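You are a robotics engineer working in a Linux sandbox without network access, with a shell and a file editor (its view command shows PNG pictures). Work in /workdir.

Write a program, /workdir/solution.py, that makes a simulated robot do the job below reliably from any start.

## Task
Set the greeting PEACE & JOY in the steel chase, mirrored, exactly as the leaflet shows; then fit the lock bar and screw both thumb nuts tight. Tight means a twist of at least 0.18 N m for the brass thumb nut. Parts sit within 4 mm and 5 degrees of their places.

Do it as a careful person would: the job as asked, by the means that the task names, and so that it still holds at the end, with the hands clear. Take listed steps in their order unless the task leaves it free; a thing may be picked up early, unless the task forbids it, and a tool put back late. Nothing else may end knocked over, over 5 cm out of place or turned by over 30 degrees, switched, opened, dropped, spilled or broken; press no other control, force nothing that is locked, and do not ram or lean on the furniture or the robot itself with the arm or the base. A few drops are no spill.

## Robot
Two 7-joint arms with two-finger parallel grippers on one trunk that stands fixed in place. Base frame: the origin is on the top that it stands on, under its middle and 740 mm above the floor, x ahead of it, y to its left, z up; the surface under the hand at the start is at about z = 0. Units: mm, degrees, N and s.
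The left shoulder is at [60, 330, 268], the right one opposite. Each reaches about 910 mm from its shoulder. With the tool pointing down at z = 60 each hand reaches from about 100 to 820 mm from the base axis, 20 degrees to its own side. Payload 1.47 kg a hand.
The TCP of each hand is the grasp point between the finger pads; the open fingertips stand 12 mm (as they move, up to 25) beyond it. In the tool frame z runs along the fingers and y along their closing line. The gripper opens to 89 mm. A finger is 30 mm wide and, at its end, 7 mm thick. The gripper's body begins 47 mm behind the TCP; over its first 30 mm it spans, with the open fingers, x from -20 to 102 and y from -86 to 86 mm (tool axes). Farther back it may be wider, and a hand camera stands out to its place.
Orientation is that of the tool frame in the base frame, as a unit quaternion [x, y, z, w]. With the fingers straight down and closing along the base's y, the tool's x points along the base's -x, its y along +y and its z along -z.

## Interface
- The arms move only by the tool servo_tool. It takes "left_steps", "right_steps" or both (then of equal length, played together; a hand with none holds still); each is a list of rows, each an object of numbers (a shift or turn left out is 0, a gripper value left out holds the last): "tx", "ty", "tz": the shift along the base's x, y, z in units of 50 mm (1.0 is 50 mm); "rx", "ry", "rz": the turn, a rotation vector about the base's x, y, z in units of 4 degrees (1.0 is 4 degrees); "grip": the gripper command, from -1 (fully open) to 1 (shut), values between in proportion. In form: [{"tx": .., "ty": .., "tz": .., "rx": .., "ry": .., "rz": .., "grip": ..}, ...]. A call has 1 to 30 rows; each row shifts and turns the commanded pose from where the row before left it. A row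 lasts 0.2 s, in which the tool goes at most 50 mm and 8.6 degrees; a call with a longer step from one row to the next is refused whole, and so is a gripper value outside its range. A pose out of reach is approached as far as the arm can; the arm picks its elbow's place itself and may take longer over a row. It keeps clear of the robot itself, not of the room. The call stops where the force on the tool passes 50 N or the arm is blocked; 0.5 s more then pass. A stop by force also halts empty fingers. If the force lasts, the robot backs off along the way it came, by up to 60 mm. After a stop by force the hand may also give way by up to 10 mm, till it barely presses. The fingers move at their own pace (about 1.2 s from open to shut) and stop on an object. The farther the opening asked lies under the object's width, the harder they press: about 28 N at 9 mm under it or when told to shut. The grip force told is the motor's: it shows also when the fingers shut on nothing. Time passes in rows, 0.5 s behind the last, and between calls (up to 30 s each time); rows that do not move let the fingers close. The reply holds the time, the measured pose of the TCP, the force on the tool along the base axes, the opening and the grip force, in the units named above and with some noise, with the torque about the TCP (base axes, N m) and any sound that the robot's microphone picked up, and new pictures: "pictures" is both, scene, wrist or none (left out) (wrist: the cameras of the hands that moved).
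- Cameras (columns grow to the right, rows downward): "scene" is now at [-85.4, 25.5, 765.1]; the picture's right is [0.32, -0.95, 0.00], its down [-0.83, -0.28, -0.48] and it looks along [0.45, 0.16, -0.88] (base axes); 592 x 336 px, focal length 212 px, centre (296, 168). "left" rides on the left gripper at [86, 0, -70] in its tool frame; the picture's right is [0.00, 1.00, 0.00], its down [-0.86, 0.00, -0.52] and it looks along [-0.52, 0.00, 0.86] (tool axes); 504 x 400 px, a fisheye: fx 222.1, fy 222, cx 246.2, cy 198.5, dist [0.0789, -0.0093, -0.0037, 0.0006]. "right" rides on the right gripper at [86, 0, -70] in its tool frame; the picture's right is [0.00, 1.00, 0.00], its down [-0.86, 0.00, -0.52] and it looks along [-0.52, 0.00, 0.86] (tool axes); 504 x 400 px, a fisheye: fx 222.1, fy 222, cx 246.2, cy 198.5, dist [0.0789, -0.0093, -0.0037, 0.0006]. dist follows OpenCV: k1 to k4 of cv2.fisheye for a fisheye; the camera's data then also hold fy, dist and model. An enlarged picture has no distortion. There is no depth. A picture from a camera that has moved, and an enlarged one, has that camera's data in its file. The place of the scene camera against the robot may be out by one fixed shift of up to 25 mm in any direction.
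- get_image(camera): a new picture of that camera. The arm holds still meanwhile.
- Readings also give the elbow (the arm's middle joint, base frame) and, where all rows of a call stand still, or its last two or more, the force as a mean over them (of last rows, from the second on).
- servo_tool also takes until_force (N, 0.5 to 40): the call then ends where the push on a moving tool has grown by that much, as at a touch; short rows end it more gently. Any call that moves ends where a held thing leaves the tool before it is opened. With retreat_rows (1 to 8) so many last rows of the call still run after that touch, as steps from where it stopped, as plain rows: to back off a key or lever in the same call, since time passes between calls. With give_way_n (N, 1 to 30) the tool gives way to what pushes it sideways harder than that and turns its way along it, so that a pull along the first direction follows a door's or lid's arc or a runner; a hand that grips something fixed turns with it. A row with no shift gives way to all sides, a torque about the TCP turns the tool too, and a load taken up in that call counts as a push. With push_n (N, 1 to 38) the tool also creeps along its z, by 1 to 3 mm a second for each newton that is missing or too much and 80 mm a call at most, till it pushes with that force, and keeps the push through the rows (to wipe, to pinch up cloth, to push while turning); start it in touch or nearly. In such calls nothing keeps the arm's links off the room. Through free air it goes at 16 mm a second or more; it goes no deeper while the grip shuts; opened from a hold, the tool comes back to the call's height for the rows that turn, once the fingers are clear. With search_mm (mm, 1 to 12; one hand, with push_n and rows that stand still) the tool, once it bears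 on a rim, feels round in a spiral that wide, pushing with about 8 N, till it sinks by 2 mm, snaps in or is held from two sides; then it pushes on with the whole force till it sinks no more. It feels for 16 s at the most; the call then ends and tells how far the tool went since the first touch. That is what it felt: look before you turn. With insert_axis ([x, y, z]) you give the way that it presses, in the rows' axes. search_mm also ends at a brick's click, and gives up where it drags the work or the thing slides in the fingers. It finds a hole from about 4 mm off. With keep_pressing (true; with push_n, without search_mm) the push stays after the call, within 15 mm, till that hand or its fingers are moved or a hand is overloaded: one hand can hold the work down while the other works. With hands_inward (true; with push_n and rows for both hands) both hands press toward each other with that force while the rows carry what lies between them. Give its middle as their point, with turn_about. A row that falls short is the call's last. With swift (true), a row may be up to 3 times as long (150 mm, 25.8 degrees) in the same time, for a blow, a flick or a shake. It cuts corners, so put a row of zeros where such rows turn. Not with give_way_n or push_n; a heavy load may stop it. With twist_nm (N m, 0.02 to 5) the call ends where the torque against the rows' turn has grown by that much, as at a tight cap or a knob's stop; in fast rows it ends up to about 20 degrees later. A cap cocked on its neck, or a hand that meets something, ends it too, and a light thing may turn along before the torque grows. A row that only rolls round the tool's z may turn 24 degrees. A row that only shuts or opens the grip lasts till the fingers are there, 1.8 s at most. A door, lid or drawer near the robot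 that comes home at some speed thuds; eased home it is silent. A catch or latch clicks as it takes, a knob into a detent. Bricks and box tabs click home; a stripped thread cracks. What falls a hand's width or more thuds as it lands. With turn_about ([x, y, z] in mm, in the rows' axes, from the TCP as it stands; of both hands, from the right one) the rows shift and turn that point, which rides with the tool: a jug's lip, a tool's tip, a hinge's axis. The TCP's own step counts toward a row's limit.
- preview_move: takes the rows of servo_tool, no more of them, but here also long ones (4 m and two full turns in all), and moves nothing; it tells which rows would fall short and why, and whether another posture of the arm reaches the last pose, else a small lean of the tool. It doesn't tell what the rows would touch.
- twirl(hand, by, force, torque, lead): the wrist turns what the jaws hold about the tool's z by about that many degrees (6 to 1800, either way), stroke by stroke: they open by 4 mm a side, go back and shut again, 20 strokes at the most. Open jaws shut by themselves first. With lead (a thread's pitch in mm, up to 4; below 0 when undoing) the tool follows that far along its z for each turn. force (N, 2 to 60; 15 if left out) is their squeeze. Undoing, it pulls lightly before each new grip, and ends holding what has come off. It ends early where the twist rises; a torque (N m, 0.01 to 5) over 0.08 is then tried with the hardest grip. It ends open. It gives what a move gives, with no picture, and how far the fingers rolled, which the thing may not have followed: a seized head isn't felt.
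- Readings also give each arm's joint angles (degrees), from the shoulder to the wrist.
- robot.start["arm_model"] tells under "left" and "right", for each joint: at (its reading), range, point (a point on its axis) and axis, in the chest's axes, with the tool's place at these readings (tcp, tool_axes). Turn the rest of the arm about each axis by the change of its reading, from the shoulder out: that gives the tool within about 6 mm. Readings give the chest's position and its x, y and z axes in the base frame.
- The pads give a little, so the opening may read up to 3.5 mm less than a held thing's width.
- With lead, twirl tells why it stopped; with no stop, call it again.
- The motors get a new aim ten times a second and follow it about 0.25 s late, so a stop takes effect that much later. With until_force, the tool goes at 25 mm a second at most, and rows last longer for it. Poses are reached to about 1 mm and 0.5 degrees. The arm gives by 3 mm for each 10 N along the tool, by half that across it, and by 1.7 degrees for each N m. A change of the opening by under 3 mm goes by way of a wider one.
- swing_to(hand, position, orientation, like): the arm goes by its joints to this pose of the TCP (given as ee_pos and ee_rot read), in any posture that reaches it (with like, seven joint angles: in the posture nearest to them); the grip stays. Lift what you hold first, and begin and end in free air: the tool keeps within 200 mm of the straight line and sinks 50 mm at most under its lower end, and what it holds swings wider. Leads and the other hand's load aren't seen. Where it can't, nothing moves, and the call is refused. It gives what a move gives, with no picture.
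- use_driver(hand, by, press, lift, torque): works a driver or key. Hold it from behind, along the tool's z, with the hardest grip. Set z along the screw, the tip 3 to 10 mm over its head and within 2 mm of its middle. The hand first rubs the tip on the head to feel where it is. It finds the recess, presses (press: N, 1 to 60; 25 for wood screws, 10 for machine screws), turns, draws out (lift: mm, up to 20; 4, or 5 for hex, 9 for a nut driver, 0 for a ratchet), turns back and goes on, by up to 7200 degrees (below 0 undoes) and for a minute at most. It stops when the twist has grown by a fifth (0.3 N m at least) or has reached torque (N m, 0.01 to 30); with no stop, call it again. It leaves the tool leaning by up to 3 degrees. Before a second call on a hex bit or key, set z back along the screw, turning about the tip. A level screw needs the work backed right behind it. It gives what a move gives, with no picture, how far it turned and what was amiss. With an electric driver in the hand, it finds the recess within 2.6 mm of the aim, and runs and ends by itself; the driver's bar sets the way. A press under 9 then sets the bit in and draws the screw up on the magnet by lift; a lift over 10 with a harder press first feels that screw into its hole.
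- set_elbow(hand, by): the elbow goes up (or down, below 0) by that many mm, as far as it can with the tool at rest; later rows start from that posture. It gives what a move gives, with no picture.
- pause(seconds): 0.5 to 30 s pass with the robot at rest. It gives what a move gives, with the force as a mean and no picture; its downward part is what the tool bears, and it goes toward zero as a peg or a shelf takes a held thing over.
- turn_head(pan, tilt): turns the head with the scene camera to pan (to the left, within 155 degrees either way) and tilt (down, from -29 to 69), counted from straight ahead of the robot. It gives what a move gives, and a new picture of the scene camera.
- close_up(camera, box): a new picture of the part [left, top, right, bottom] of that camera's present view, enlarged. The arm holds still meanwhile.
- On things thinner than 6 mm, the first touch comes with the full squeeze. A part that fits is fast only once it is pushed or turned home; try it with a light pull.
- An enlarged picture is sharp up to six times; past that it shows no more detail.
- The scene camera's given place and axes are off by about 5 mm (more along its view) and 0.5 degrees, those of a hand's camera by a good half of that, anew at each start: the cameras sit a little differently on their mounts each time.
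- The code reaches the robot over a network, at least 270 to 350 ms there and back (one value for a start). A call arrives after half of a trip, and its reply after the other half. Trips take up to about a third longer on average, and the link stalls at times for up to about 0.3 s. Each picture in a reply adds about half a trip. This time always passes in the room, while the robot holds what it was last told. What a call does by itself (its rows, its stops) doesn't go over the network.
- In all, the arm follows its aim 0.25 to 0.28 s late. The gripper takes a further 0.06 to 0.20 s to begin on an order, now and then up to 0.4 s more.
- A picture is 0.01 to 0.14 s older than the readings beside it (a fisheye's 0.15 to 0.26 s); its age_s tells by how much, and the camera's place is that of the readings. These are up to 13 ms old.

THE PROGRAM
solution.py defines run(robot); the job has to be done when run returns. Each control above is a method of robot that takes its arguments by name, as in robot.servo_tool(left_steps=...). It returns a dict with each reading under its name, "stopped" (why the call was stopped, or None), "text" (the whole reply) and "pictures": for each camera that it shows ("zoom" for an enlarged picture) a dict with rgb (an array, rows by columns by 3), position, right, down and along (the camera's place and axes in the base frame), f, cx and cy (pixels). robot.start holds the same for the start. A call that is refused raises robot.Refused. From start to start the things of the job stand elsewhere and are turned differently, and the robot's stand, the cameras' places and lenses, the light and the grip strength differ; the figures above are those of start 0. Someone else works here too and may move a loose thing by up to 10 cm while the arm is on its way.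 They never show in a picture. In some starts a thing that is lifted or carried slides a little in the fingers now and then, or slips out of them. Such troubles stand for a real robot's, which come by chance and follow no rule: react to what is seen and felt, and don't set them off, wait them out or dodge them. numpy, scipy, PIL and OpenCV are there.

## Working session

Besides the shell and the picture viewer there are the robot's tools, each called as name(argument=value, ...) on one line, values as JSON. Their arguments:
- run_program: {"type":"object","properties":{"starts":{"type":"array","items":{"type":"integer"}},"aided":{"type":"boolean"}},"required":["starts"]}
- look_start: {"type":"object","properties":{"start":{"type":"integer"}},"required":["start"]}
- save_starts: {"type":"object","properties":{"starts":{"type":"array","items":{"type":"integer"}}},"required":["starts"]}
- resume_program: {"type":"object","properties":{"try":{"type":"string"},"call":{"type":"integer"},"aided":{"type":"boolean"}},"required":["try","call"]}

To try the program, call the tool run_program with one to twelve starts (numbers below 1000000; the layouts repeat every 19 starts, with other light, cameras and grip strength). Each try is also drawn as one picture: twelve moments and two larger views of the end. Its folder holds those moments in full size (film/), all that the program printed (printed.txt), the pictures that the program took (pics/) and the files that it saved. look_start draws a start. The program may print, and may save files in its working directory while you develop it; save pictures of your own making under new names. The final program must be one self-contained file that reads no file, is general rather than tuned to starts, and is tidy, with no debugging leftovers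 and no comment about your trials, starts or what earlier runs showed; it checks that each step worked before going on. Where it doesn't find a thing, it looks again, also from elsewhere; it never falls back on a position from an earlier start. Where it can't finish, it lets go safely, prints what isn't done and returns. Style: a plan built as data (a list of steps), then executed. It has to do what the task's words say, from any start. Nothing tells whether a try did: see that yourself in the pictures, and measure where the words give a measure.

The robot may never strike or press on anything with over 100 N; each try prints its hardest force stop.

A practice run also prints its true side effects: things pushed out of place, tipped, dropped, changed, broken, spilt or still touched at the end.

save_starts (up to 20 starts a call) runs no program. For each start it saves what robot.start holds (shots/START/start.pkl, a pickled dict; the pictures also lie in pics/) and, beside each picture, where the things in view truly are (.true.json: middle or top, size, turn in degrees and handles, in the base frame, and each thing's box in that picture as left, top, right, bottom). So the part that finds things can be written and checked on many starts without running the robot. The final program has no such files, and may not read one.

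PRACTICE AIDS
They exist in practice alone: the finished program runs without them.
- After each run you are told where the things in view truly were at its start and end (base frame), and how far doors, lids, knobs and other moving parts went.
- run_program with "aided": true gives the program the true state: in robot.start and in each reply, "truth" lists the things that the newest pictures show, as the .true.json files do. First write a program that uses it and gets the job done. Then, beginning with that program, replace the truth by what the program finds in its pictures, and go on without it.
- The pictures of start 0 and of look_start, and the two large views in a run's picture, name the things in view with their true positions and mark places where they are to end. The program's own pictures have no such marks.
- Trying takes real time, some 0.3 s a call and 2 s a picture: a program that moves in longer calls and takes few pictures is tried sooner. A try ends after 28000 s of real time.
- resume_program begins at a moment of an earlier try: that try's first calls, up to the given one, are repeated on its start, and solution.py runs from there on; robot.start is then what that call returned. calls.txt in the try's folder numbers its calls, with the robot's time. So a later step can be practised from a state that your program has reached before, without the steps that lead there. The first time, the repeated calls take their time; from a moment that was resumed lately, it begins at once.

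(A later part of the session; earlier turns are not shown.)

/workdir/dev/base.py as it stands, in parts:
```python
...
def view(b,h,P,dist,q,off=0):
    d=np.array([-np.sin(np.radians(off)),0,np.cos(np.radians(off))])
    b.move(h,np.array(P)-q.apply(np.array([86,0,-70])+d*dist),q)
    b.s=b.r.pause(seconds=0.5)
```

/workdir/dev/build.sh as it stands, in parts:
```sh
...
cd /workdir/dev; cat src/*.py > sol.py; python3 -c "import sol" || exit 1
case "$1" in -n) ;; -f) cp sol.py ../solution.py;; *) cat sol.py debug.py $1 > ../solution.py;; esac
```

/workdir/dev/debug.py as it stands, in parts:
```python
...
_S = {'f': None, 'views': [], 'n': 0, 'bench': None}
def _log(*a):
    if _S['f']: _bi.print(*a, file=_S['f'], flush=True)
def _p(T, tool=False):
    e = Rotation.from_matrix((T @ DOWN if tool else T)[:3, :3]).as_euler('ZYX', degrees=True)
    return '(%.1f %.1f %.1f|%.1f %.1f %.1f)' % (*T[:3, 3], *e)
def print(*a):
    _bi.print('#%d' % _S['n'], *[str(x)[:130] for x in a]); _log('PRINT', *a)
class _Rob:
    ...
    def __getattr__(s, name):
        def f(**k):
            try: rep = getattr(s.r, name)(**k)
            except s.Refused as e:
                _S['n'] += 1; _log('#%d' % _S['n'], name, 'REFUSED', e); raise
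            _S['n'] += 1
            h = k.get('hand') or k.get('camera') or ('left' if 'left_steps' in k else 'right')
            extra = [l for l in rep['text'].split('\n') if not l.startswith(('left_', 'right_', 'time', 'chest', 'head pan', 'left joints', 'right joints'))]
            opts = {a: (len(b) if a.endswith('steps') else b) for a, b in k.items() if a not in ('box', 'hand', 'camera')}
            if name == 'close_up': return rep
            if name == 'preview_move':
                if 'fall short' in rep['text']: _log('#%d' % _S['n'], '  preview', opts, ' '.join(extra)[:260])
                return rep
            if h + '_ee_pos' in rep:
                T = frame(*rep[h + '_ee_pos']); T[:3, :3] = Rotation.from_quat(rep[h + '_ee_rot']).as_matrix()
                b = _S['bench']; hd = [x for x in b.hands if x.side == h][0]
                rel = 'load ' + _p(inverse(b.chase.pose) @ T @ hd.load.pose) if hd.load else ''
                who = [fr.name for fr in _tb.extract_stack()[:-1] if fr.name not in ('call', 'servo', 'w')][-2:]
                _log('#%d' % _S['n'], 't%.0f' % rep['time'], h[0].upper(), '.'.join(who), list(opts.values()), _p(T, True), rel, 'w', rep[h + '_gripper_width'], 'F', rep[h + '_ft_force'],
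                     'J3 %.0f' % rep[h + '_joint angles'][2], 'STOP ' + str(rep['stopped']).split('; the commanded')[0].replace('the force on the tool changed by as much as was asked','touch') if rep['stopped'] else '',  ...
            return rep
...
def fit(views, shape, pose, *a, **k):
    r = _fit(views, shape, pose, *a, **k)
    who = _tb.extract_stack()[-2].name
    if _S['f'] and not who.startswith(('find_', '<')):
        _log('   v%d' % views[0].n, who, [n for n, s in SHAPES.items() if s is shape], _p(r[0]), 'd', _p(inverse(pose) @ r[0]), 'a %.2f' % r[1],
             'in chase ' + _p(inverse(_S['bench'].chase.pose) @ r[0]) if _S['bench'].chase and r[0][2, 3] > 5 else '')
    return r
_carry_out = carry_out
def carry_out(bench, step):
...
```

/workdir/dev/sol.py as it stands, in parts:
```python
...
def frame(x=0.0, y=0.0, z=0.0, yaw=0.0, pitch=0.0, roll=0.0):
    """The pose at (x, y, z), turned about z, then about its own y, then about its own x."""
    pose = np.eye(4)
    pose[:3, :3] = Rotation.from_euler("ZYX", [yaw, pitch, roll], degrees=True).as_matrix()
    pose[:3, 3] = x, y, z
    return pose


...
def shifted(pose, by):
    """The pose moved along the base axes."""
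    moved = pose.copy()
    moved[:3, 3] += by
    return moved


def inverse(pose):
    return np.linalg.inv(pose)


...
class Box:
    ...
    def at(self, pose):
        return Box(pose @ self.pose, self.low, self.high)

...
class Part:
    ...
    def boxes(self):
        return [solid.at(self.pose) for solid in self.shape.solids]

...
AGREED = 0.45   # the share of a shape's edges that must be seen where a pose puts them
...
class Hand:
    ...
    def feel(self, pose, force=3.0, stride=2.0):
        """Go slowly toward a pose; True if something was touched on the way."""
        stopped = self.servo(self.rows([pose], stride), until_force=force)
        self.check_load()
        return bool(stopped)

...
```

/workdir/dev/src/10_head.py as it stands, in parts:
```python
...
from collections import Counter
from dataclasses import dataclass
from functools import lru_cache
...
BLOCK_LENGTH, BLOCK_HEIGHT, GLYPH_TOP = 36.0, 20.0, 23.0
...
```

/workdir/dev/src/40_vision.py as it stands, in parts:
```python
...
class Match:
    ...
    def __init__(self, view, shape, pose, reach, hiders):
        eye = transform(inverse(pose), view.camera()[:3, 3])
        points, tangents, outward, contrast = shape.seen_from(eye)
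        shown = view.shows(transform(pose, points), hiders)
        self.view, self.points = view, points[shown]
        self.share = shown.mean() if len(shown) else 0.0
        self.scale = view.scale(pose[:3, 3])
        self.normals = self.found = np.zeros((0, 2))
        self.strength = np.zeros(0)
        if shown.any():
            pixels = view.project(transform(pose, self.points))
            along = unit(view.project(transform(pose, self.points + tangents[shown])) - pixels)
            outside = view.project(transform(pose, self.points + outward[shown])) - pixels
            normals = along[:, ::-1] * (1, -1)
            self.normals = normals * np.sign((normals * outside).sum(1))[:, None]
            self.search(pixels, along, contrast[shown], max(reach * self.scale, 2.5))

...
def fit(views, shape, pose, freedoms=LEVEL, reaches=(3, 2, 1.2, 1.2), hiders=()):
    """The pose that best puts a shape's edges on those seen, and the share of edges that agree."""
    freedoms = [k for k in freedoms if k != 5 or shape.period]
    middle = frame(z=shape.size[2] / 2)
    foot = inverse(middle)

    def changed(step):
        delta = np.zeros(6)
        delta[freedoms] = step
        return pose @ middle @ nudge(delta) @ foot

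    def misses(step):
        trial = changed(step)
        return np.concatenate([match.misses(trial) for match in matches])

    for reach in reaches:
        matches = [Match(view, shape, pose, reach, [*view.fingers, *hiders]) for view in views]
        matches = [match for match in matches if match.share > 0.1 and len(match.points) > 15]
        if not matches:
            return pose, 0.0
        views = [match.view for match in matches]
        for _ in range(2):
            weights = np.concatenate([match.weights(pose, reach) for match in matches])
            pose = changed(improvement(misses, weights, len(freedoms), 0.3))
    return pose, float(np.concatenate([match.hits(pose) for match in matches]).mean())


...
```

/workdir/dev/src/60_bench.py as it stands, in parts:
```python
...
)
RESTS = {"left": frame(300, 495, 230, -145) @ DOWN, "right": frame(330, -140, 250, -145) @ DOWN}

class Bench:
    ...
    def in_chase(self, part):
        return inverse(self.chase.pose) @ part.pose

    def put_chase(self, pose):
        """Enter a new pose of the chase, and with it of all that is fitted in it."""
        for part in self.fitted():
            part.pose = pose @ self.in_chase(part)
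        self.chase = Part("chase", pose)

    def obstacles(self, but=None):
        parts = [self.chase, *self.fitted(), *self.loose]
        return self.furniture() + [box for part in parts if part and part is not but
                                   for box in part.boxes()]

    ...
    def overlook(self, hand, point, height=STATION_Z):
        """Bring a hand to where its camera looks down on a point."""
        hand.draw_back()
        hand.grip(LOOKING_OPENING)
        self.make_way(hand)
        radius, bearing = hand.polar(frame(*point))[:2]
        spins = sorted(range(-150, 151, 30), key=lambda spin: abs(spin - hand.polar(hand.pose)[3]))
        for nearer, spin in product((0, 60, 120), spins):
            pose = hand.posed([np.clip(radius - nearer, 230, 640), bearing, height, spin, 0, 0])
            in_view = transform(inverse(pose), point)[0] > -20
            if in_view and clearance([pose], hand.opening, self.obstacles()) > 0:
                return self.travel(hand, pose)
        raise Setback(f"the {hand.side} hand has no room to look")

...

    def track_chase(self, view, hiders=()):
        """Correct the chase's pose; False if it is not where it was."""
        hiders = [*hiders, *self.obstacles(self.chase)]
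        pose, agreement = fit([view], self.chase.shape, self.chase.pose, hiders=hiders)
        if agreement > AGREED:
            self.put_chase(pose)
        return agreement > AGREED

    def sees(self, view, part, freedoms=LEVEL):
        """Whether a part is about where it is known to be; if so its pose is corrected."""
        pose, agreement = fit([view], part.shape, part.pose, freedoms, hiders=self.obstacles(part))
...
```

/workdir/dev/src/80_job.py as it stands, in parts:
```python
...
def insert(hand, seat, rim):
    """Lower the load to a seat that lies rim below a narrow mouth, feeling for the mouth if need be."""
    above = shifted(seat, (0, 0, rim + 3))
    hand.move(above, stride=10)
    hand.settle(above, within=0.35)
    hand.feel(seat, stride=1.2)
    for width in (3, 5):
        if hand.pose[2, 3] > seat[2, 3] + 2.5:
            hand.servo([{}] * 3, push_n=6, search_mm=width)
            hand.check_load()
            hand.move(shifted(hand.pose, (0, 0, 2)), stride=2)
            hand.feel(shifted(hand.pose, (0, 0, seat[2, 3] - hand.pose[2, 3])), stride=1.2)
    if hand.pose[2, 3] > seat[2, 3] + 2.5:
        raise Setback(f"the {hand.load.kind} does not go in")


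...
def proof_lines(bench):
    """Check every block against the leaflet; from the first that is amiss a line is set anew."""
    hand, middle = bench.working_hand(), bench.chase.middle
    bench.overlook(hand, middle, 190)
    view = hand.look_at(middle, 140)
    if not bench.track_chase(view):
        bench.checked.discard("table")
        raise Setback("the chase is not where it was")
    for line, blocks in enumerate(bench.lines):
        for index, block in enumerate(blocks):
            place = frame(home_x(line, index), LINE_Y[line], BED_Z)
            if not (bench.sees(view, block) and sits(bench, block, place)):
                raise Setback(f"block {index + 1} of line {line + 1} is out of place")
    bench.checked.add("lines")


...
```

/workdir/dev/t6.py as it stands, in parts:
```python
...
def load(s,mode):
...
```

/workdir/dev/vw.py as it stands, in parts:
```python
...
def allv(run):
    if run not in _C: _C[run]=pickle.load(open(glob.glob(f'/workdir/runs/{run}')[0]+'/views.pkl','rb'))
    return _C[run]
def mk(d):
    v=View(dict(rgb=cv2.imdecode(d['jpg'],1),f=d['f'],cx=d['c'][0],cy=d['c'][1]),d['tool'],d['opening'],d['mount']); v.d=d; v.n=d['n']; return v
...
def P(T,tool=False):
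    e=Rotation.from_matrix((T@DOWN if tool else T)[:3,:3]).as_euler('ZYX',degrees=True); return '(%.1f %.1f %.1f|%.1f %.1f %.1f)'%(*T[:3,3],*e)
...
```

View /workdir/dev/b.png

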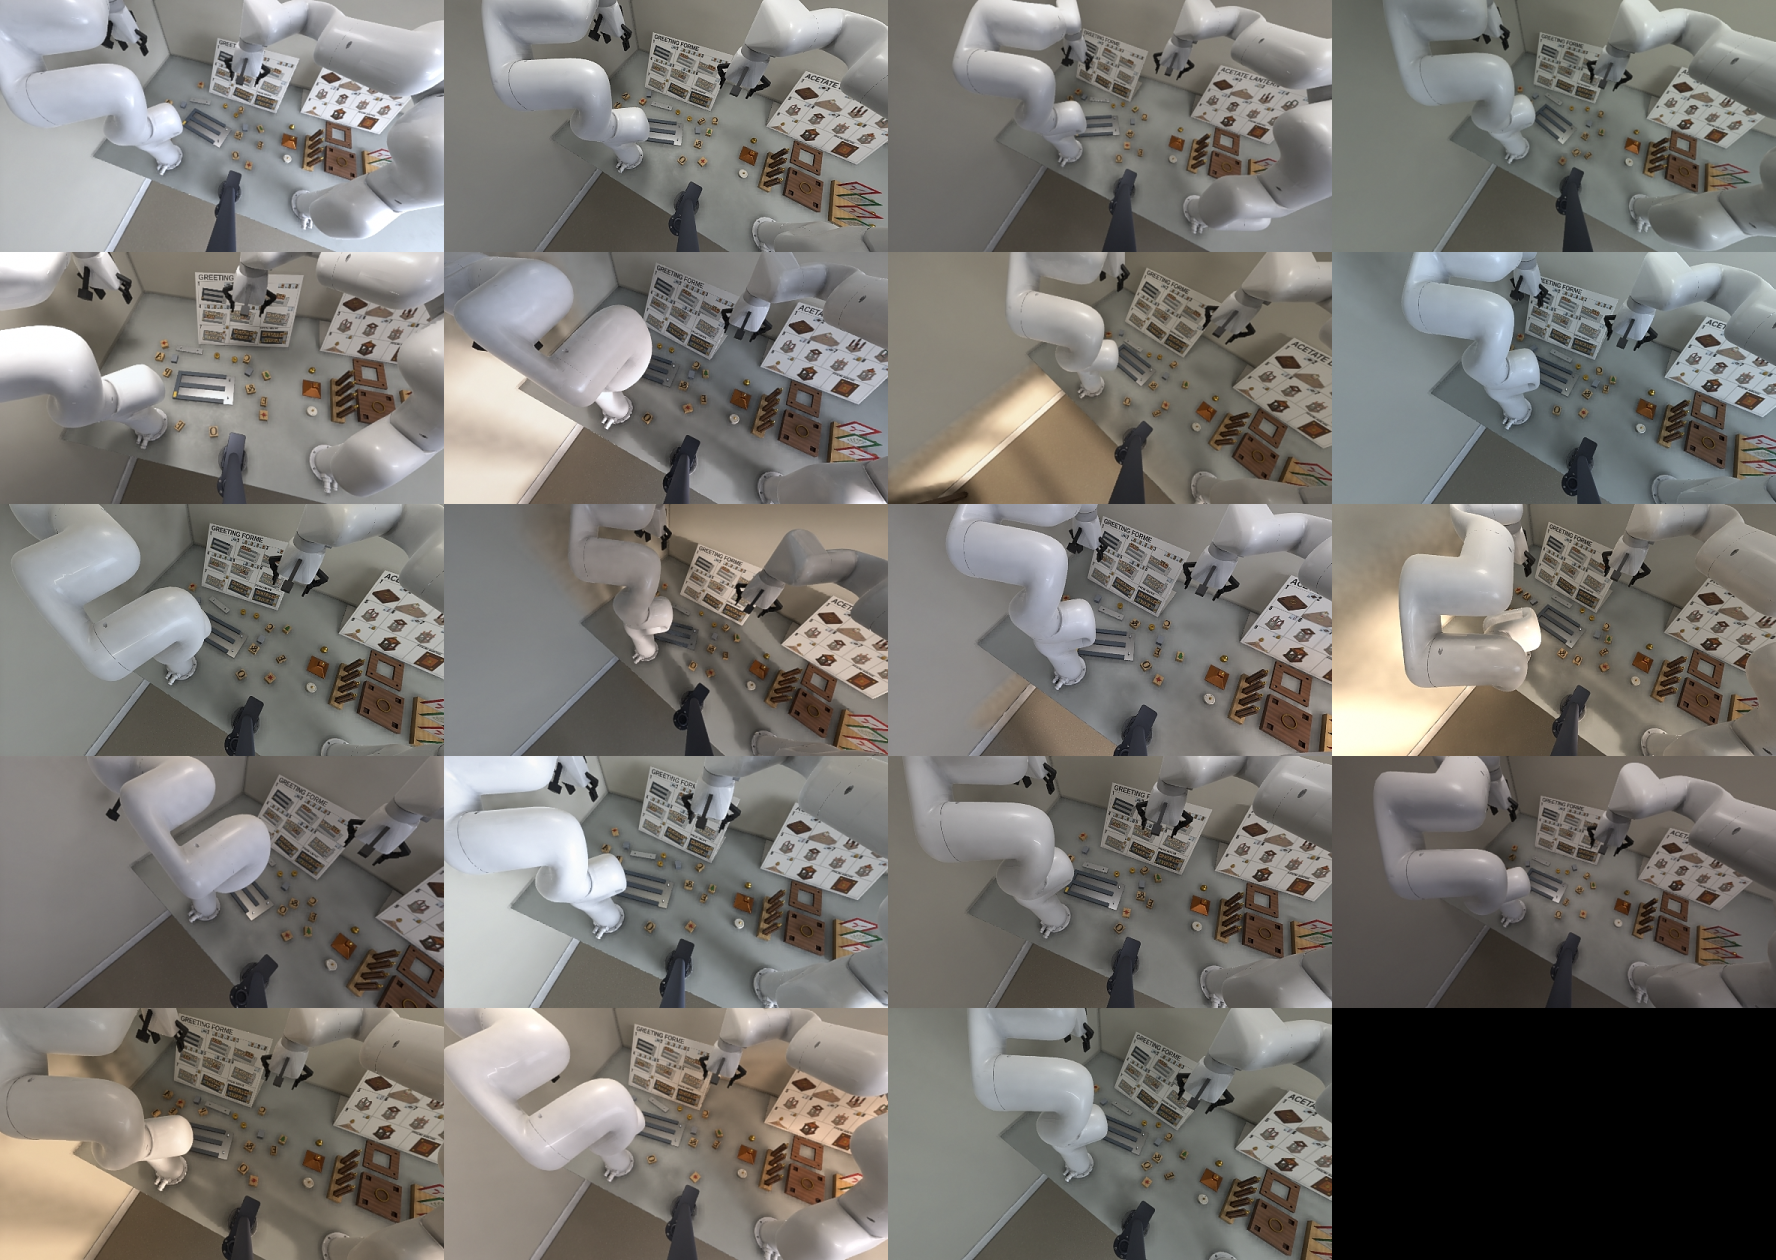

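```bash
cd /workdir/dev && python3 - <<'E'
import re
def sub(f,a,b):
    s=open('src/'+f).read(); assert s.count(a)==1,(f,a,s.count(a)); open('src/'+f,'w').write(s.replace(a,b))
sub('10_head.py','from dataclasses import dataclass','from dataclasses import dataclass, replace')
sub('60_bench.py','frame(330, -140, 250, -145)','frame(300, -270, 270, -165)')
sub('60_bench.py','''        """Correct the chase's pose; False if it is not where it was."""
        hiders = [*hiders, *self.obstacles(self.chase)]
        pose, agreement = fit([view], self.chase.shape, self.chase.pose, hiders=hiders)
        if agreement > AGREED:
            self.put_chase(pose)
        return agreement > AGREED
''','''        """Correct the chase's pose; False if it is not where it was."""
        hiders = [*hiders, *(box.at(frame(z=-1)) for box in self.obstacles(self.chase))]
        for shape in [self.forme()] if "lines" in self.checked else [self.chase.shape, self.forme()]:
            pose, agreement = fit([view], shape, self.chase.pose, hiders=hiders)
            if agreement > AGREED:
                self.put_chase(pose)
                return True
        return False
''')
sub('60_bench.py','''    def track_chase(''','''    def forme(self):
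        """The shape of the chase together with the glyphs that stand in it."""
        edges = [self.chase.shape.edges]
        for block in (*self.lines[0], *self.lines[1]):
            edges.append(block.shape.edges[block.shape.edges[:, 2] >= BLOCK_HEIGHT])
            edges[-1][:, :3] += self.in_chase(block)[:3, 3]
        return replace(self.chase.shape, edges=np.vstack(edges))

    def track_chase(''')
sub('60_bench.py','''point)[0] > -20''','''point)[0] > -1''')
sub('40_vision.py','''if match.share > 0.1 and len(match.points) > 15]''','''if match.is_telling]''')
sub('40_vision.py','''        self.share = shown.mean() if len(shown) else 0.0
''','''        self.is_telling = shown.sum() > np.clip(0.1 * len(shown), 15, 60)
''')
sub('80_job.py','''    bench.overlook(hand, middle, 190)''','''    bench.overlook(hand, middle)''')
sub('80_job.py','''    hand.feel(seat, stride=1.2)
    for width''','''    if hand.feel(seat, stride=1.2) and hand.pose[2, 3] > seat[2, 3] + 1:
        hand.feel(shifted(hand.pose, (0, 0, seat[2, 3] - hand.pose[2, 3])), force=8, stride=1.2)
    for width''')
E
cat > ed.py <<'E'
def sub(f,a,b):
    f='/workdir/dev/'+(f if f.startswith(('debug','x')) else 'src/'+f)
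    s=open(f).read(); assert s.count(a)==1,(f,a,s.count(a)); open(f,'w').write(s.replace(a,b))
E
python3 - <<'E'
from ed import sub
sub('debug.py',"if _S['f'] and not who.startswith(('find_', '<')):","if _S['f'] and not who.startswith(('find_', '<', 'best_fit')):")
sub('debug.py',"_carry_out = carry_out","""_fit_held = fit_held
def fit_held(view, load):
    r = _fit_held(view, load)
    _log('   v%d' % view.n, 'fit_held', load.kind, 'd', _p(inverse(load.pose) @ r[0]), 'a %.2f' % r[1])
    return r
_carry_out = carry_out""")
sub('debug.py',"'J3 %.0f' % rep[h + '_joint angles'][2],","'J3 %.0f' % rep[h + '_joint angles'][2], 'EY %.0f' % rep[h + '_elbow'][1],")
E
./build.sh && cat > q.py <<'E'
from vw import *
for run in ('010_start0','010_start1','010_start4','010_start5'):
  for d in [d for d in allv(run) if d['load'] and d['load'][0]=='bar'][:3]:
    v=mk(d); b=Bench.__new__(Bench); b.chase=Part('chase',d['chase']); b.leaflet=None; b.span=(-50,510); b.loose=[]; b.bar=None; b.nuts={}; b.checked={'lines'}
    f=[Part(*x) for x in d['fitted']]; b.lines=[f[:7],f[7:]]
    hid=Part('bar',v.tool@d['load'][1]).boxes()
    p,a=fit([v],b.forme(),d['chase'],hiders=hid+[x.at(frame(z=-1)) for x in b.obstacles(b.chase)])
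    print(run,d['n'],P(inverse(d['chase'])@p),a)
E
python3 q.py
```

```text
010_start0 528 (0.3 0.2 0.0|0.1 0.0 0.0) 0.8489389300243609
010_start0 532 (0.0 0.0 0.0|-0.0 0.0 0.0) 0.0
010_start0 609 (0.9 0.3 0.0|0.1 0.0 0.0) 0.838479357340891
010_start1 484 (-0.3 -0.1 0.0|0.1 0.0 0.0) 0.8984784749099267
010_start1 488 (0.0 0.0 0.0|-0.0 0.0 0.0) 0.0
010_start1 565 (-0.1 -0.5 0.0|0.1 0.0 0.0) 0.8916756093649839
010_start4 639 (-0.2 0.1 0.0|0.1 0.0 0.0) 0.8922673662990108
010_start5 541 (-0.5 0.1 0.0|0.0 0.0 0.0) 0.815927604680693
010_start5 545 (0.0 -0.0 0.0|0.0 0.0 0.0) 0.0
010_start5 620 (-0.6 -0.3 0.0|0.2 0.0 0.0) 0.8646449761874269
```

run_program(starts=[2,3,6,7,8,9], aided=true)

```text
start 2: the program ran to its end; ended at 1093 s after 564 calls; force stops 0; side effects: none; picture: runs/011_start2/film.png
truly, at the start (base frame, mm): steel type chase middle [252.0, 268.0, 16.0], turned -61.0 degrees; red star type middle [209.0, 68.0, 12.0], turned -68.0 degrees; letter e type middle [234.0, 463.0, 12.0], turned -103.0 degrees; letter c type middle [422.0, 42.0, 12.0], turned -77.0 degrees; letter a type middle [353.0, 512.0, 12.0], turned -45.0 degrees; letter e type middle [203.0, -9.0, 12.0], turned -78.0 degrees; letter p type middle [307.0, 449.0, 12.0], turned -115.0 degrees; red star type middle [423.0, 497.0, 12.0], turned -101.0 degrees; grey spacer middle [401.0, 440.0, 10.0], turned -92.0 degrees; green tree type middle [451.0, 112.0, 12.0], turned -114.0 degrees; letter y type middle [217.0, 560.0, 12.0], turned -72.0 degrees; letter o type middle [127.0, 80.0, 12.0], turned -66.0 degrees; letter j type middle [291.0, 495.0, 12.0], turned -82.0 degrees; ampersand type middle [282.0, 79.0, 12.0], turned -108.0 degrees; grey spacer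 middle [364.0, 95.0, 10.0], turned -69.0 degrees; alloy lock bar middle [428.0, 342.0, 6.0], turned 20.0 degrees
truly, at the end (base frame, mm): steel type chase middle [252.0, 268.0, 16.0], turned -61.0 degrees; red star type middle [310.0, 220.0, 20.0], turned -61.0 degrees; letter e type middle [286.0, 266.0, 20.0], turned -61.0 degrees; letter c type middle [259.0, 316.0, 20.0], turned -61.0 degrees; letter a type middle [273.0, 290.0, 20.0], turned -61.0 degrees; letter e type middle [246.0, 337.0, 20.0], turned -61.0 degrees; letter p type middle [298.0, 245.0, 20.0], turned -61.0 degrees; red star type middle [234.0, 361.0, 20.0], turned -61.0 degrees; grey spacer middle [262.0, 191.0, 18.0], turned -61.0 degrees; green tree type middle [195.0, 313.0, 20.0], turned -61.0 degrees; letter y type middle [208.0, 289.0, 20.0], turned -61.0 degrees; letter o type middle [222.0, 263.0, 20.0], turned -61.0 degrees; letter j type middle [234.0, 241.0, 20.0], turned -61.0 degrees; ampersand type middle [247.0, 218.0, 20.0], turned -61.0 degrees; grey spacer middle [183.0, 335.0, 18.0], turned -61.0 degrees; alloy lock bar middle [301.0, 179.0, 14.0], turned -61.0 degrees
#173 set E as block 5 of line 1: the E is not where it was
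#564 Done: the greeting is set and locked.

start 3: the program ran to its end; ended at 1127 s after 604 calls; force stops 0; side effects: none; picture: runs/011_start3/film.png
truly, at the start (base frame, mm): steel type chase middle [277.0, 221.0, 16.0], turned -106.0 degrees; red star type middle [98.0, 83.0, 12.0], turned -104.0 degrees; letter e type middle [198.0, 396.0, 12.0], turned -96.0 degrees; letter c type middle [453.0, -5.0, 12.0], turned -91.0 degrees; letter a type middle [307.0, 509.0, 12.0], turned -80.0 degrees; letter e type middle [182.0, -23.0, 12.0], turned -120.0 degrees; letter p type middle [336.0, 411.0, 12.0], turned -67.0 degrees; red star type middle [401.0, 522.0, 12.0], turned -63.0 degrees; grey spacer middle [398.0, 409.0, 10.0], turned -105.0 degrees; green tree type middle [340.0, -44.0, 12.0], turned -85.0 degrees; letter y type middle [211.0, 456.0, 12.0], turned -97.0 degrees; letter o type middle [170.0, 38.0, 12.0], turned -123.0 degrees; letter j type middle [234.0, 502.0, 12.0], turned -106.0 degrees; ampersand type middle [278.0, 29.0, 12.0], turned -103.0 degrees; grey spacer middle [361.0, 36.0, 10.0], turned -92.0 degrees; alloy lock bar middle [430.0, 297.0, 6.0], turned -13.0 degrees
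truly, at the end (base frame, mm): steel type chase middle [277.0, 221.0, 16.0], turned -106.0 degrees; red star type middle [284.0, 146.0, 20.0], turned -106.0 degrees; letter e type middle [299.0, 195.0, 20.0], turned -106.0 degrees; letter c type middle [315.0, 250.0, 20.0], turned -106.0 degrees; letter a type middle [307.0, 221.0, 20.0], turned -106.0 degrees; letter e type middle [322.0, 274.0, 20.0], turned -106.0 degrees; letter p type middle [292.0, 172.0, 20.0], turned -106.0 degrees; red star type middle [329.0, 299.0, 20.0], turned -106.0 degrees; grey spacer middle [276.0, 317.0, 18.0], turned -106.0 degrees; green tree type middle [268.0, 293.0, 20.0], turned -106.0 degrees; letter y type middle [260.0, 266.0, 20.0], turned -106.0 degrees; letter o type middle [252.0, 238.0, 20.0], turned -106.0 degrees; letter j type middle [245.0, 214.0, 20.0], turned -106.0 degrees; ampersand type middle [238.0, 188.0, 20.0], turned -106.0 degrees; grey spacer middle [229.0, 160.0, 18.0], turned -106.0 degrees; alloy lock bar middle [248.0, 123.0, 14.0], turned -106.0 degrees
#604 Done: the greeting is set and locked.

start 6: the program ran to its end; ended at 1016 s after 560 calls; force stops 0; side effects: none; picture: runs/011_start6/film.png
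truly, at the start (base frame, mm): steel type chase middle [294.0, 261.0, 16.0], turned -92.0 degrees; red star type middle [227.0, -9.0, 12.0], turned -77.0 degrees; letter e type middle [222.0, 473.0, 12.0], turned -104.0 degrees; letter c type middle [448.0, 90.0, 12.0], turned -103.0 degrees; letter a type middle [330.0, 565.0, 12.0], turned -51.0 degrees; letter e type middle [168.0, -2.0, 12.0], turned -114.0 degrees; letter p type middle [292.0, 439.0, 12.0], turned -120.0 degrees; red star type middle [353.0, 492.0, 12.0], turned -124.0 degrees; grey spacer middle [418.0, 446.0, 10.0], turned -61.0 degrees; green tree type middle [388.0, -21.0, 12.0], turned -71.0 degrees; letter y type middle [133.0, 400.0, 12.0], turned -132.0 degrees; letter o type middle [115.0, 138.0, 12.0], turned -67.0 degrees; letter j type middle [212.0, 526.0, 12.0], turned -91.0 degrees; ampersand type middle [270.0, 96.0, 12.0], turned -92.0 degrees; grey spacer middle [361.0, 81.0, 10.0], turned -86.0 degrees; alloy lock bar middle [398.0, 336.0, 6.0], turned 3.0 degrees
truly, at the end (base frame, mm): steel type chase middle [294.0, 261.0, 16.0], turned -92.0 degrees; red star type middle [325.0, 350.0, 20.0], turned -92.0 degrees; letter e type middle [322.0, 241.0, 20.0], turned -92.0 degrees; letter c type middle [323.0, 299.0, 20.0], turned -92.0 degrees; letter a type middle [322.0, 269.0, 20.0], turned -92.0 degrees; letter e type middle [324.0, 324.0, 20.0], turned -92.0 degrees; letter p type middle [321.0, 218.0, 20.0], turned -92.0 degrees; red star type middle [320.0, 190.0, 20.0], turned -91.0 degrees; grey spacer middle [268.0, 354.0, 18.0], turned -92.0 degrees; green tree type middle [268.0, 329.0, 20.0], turned -92.0 degrees; letter y type middle [266.0, 301.0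, 20.0], turned -92.0 degrees; letter o type middle [266.0, 271.0, 20.0], turned -92.0 degrees; letter j type middle [265.0, 247.0, 20.0], turned -92.0 degrees; ampersand type middle [264.0, 220.0, 20.0], turned -92.0 degrees; grey spacer middle [263.0, 190.0, 18.0], turned -92.0 degrees; alloy lock bar middle [291.0, 159.0, 14.0], turned -92.0 degrees
#560 Done: the greeting is set and locked.

start 7: the program ran to its end; ended at 1134 s after 619 calls; force stops 0; side effects: none; picture: runs/011_start7/film.png
truly, at the start (base frame, mm): steel type chase middle [288.0, 285.0, 16.0], turned -89.0 degrees; red star type middle [186.0, 67.0, 12.0], turned -105.0 degrees; letter e type middle [200.0, 453.0, 12.0], turned -103.0 degrees; letter c type middle [422.0, 87.0, 12.0], turned -64.0 degrees; letter a type middle [329.0, 561.0, 12.0], turned -76.0 degrees; letter e type middle [343.0, 23.0, 12.0], turned -79.0 degrees; letter p type middle [286.0, 461.0, 12.0], turned -83.0 degrees; red star type middle [416.0, 553.0, 12.0], turned -77.0 degrees; grey spacer middle [386.0, 448.0, 10.0], turned -108.0 degrees; green tree type middle [404.0, 11.0, 12.0], turned -74.0 degrees; letter y type middle [193.0, 542.0, 12.0], turned -59.0 degrees; letter o type middle [142.0, 174.0, 12.0], turned -77.0 degrees; letter j type middle [253.0, 550.0, 12.0], turned -67.0 degrees; ampersand type middle [278.0, 89.0, 12.0], turned -104.0 degrees; grey spacer middle [347.0, 77.0, 10.0], turned -89.0 degrees; alloy lock bar middle [416.0, 297.0, 6.0], turned -4.0 degrees
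truly, at the end (base frame, mm): steel type chase middle [287.0, 285.0, 16.0], turned -90.0 degrees; red star type middle [315.0, 375.0, 20.0], turned -90.0 degrees; letter e type middle [316.0, 267.0, 20.0], turned -89.0 degrees; letter c type middle [315.0, 324.0, 20.0], turned -90.0 degrees; letter a type middle [316.0, 294.0, 20.0], turned -90.0 degrees; letter e type middle [315.0, 349.0, 20.0], turned -90.0 degrees; letter p type middle [316.0, 243.0, 20.0], turned -90.0 degrees; red star type middle [317.0, 215.0, 20.0], turned -89.0 degrees; grey spacer middle [260.0, 213.0, 18.0], turned -90.0 degrees; green tree type middle [258.0, 351.0, 20.0], turned -90.0 degrees; letter y type middle [258.0, 324.0, 20.0], turned -90.0 degrees; letter o type middle [259.0, 294.0, 20.0], turned -90.0 degrees; letter j type middle [259.0, 270.0, 20.0], turned -90.0 degrees; ampersand type middle [259.0, 243.0, 20.0], turned -90.0 degrees; grey spacer middle [259.0, 377.0, 18.0], turned -90.0 degrees; alloy lock bar middle [289.0, 184.0, 14.0], turned -89.0 degrees
#619 Done: the greeting is set and locked.

start 8: the program ran to its end; ended at 1113 s after 606 calls; force stops 0; side effects: none; picture: runs/011_start8/film.png
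truly, at the start (base frame, mm): steel type chase middle [266.0, 273.0, 16.0], turned -92.0 degrees; red star type middle [194.0, -15.0, 12.0], turned -110.0 degrees; letter e type middle [225.0, 479.0, 12.0], turned -59.0 degrees; letter c type middle [410.0, 79.0, 12.0], turned -104.0 degrees; letter a type middle [352.0, 520.0, 12.0], turned -47.0 degrees; letter e type middle [294.0, -24.0, 12.0], turned -126.0 degrees; letter p type middle [288.0, 462.0, 12.0], turned -75.0 degrees; red star type middle [437.0, 533.0, 12.0], turned -86.0 degrees; grey spacer middle [375.0, 457.0, 10.0], turned -64.0 degrees; green tree type middle [444.0, 7.0, 12.0], turned -105.0 degrees; letter y type middle [124.0, 493.0, 12.0], turned -86.0 degrees; letter o type middle [148.0, 92.0, 12.0], turned -119.0 degrees; letter j type middle [204.0, 535.0, 12.0], turned -98.0 degrees; ampersand type middle [277.0, 97.0, 12.0], turned -97.0 degrees; grey spacer middle [337.0, 89.0, 10.0], turned -93.0 degrees; alloy lock bar middle [410.0, 352.0, 6.0], turned -14.0 degrees
truly, at the end (base frame, mm): steel type chase middle [265.0, 273.0, 16.0], turned -92.0 degrees; red star type middle [298.0, 362.0, 20.0], turned -92.0 degrees; letter e type middle [293.0, 253.0, 20.0], turned -92.0 degrees; letter c type middle [296.0, 311.0, 20.0], turned -92.0 degrees; letter a type middle [294.0, 281.0, 20.0], turned -92.0 degrees; letter e type middle [296.0, 336.0, 20.0], turned -92.0 degrees; letter p type middle [292.0, 229.0, 20.0], turned -92.0 degrees; red star type middle [291.0, 202.0, 20.0], turned -92.0 degrees; grey spacer middle [234.0, 202.0, 18.0], turned -92.0 degrees; green tree type middle [240.0, 341.0, 20.0], turned -92.0 degrees; letter y type middle [239.0, 313.0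, 20.0], turned -92.0 degrees; letter o type middle [237.0, 284.0, 20.0], turned -92.0 degrees; letter j type middle [237.0, 259.0, 20.0], turned -92.0 degrees; ampersand type middle [235.0, 232.0, 20.0], turned -92.0 degrees; grey spacer middle [241.0, 366.0, 18.0], turned -92.0 degrees; alloy lock bar middle [262.0, 171.0, 14.0], turned -92.0 degrees
#99 set E as block 2 of line 1: the E is not where it was
#606 Done: the greeting is set and locked.

start 9: the program crashed; ended at 97 s after 73 calls; force stops 0; side effects: none; picture: runs/011_start9/film.png
truly, at the start (base frame, mm): steel type chase middle [230.0, 274.0, 16.0], turned -67.0 degrees; red star type middle [168.0, 7.0, 12.0], turned -124.0 degrees; letter e type middle [183.0, 462.0, 12.0], turned -120.0 degrees; letter c type middle [441.0, 76.0, 12.0], turned -100.0 degrees; letter a type middle [283.0, 567.0, 12.0], turned -85.0 degrees; letter e type middle [296.0, -6.0, 12.0], turned -62.0 degrees; letter p type middle [282.0, 450.0, 12.0], turned -96.0 degrees; red star type middle [463.0, 543.0, 12.0], turned -62.0 degrees; grey spacer middle [361.0, 459.0, 10.0], turned -72.0 degrees; green tree type middle [425.0, -2.0, 12.0], turned -55.0 degrees; letter y type middle [103.0, 490.0, 12.0], turned -132.0 degrees; letter o type middle [144.0, 91.0, 12.0], turned -85.0 degrees; letter j type middle [379.0, 539.0, 12.0], turned -85.0 degrees; ampersand type middle [279.0, 70.0, 12.0], turned -84.0 degrees; grey spacer middle [353.0, 95.0, 10.0], turned -80.0 degrees; alloy lock bar middle [384.0, 348.0, 6.0], turned 4.0 degrees
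truly, at the end (base frame, mm): steel type chase middle [230.0, 274.0, 16.0], turned -67.0 degrees; red star type middle [239.0, 325.0, 20.0], turned -67.0 degrees; letter e type middle [183.0, 462.0, 12.0], turned -120.0 degrees; letter c type middle [441.0, 76.0, 12.0], turned -100.0 degrees; letter a type middle [283.0, 567.0, 12.0], turned -85.0 degrees; letter e type middle [296.0, -6.0, 12.0], turned -62.0 degrees; letter p type middle [282.0, 450.0, 12.0], turned -96.0 degrees; red star type middle [463.0, 543.0, 12.0], turned -62.0 degrees; grey spacer middle [361.0, 459.0, 10.0], turned -72.0 degrees; green tree type middle [425.0, -2.0, 12.0], turned -55.0 degrees; letter y type middle [103.0, 490.0, 12.0], turned -132.0 degrees; letter o type middle [144.0, 91.0, 12.0], turned -85.0 degrees; letter j type middle [379.0, 539.0, 12.0], turned -85.0 degrees; ampersand type middle [279.0, 70.0, 12.0], turned -84.0 degrees; grey spacer middle [353.0, 95.0, 10.0], turned -80.0 degrees; alloy lock bar middle [384.0, 348.0, 6.0], turned 4.0 degrees
#72 set star as block 1 of line 1: the star slipped out of the fingers
Traceback (most recent call last):
  File "solution.py", line 1547, in carry_out
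    step.action(bench)
    ~~~~~~~~~~~^^^^^^^
  File "solution.py", line 1526, in <lambda>
    lambda bench: set_block(bench, line, index),
                  ~~~~~~~~~^^^^^^^^^^^^^^^^^^^^
  File "solution.py", line 1425, in set_block
    insert(hand, entry, RAIL_Z - BED_Z - 0.5)
    ~~~~~~^^^^^^^^^^^^^^^^^^^^^^^^^^^^^^^^^^^
  File "solution.py", line 1394, in insert
    hand.move(above, stride=10)
    ~~~~~~~~~^^^^^^^^^^^^^^^^^^
  File "solution.py", line 863, in move
    self.check_load()
    ~~~~~~~~~~~~~~~^^
  File "solution.py", line 858, in check_load
    raise Setback(f"the {self.load.kind} slipped out of the fingers")
<run_path>.Setback: the star slipped out of the fingers

During handling of the above exception, another exception occurred:

Traceback (most recent call last):
  File "solution.py", line 1628, in run
    try: _run(_Rob(robot))
         ~~~~^^^^^^^^^^^^^
  File "solution.py", line 1561, in run
    carry_out(bench, left[0])
    ~~~~~~~~~^^^^^^^^^^^^^^^^
  File "solution.py", line 1624, in carry_out
    return _carry_out(bench, step)
  File "solution.py", line 1551, in carry_out
    free_hand(bench, hand)
    ~~~~~~~~~^^^^^^^^^^^^^
  File "solution.py", line 1355, in free_hand
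    bench.look_round(hand, hand.pose[:3, 3])
    ~~~~~~~~~~~~~~~~^^^^^^^^^^^^^^^^^^^^^^^^
  File "solution.py", line 1118, in look_round
    self.overlook(hand, point)
    ~~~~~~~~~~~~~^^^^^^^^^^^^^
  File "solution.py", line 1052, in overlook
    hand.draw_back()
    ~~~~~~~~~~~~~~^^
  File "solution.py", line 885, in draw_back
    self.move(backed(self.pose, 15), shifted(backed(self.pose, 40), (0, 0, 25)), stride=25)
    ~~~~~~~~~^^^^^^^^^^^^^^^^^^^^^^^^^^^^^^^^^^^^^^^^^^^^^^^^^^^^^^^^^^^^^^^^^^^^^^^^^^^^^^
  File "solution.py", line 865, in move
    raise Setback(f"the {self.side} hand did not arrive: {stopped or 'out of reach'}")
<run_path>.Setback: the right hand did not arrive: stopped in row 1 (right hand): the held thing left the tool; the commanded pose is now the measured one
```

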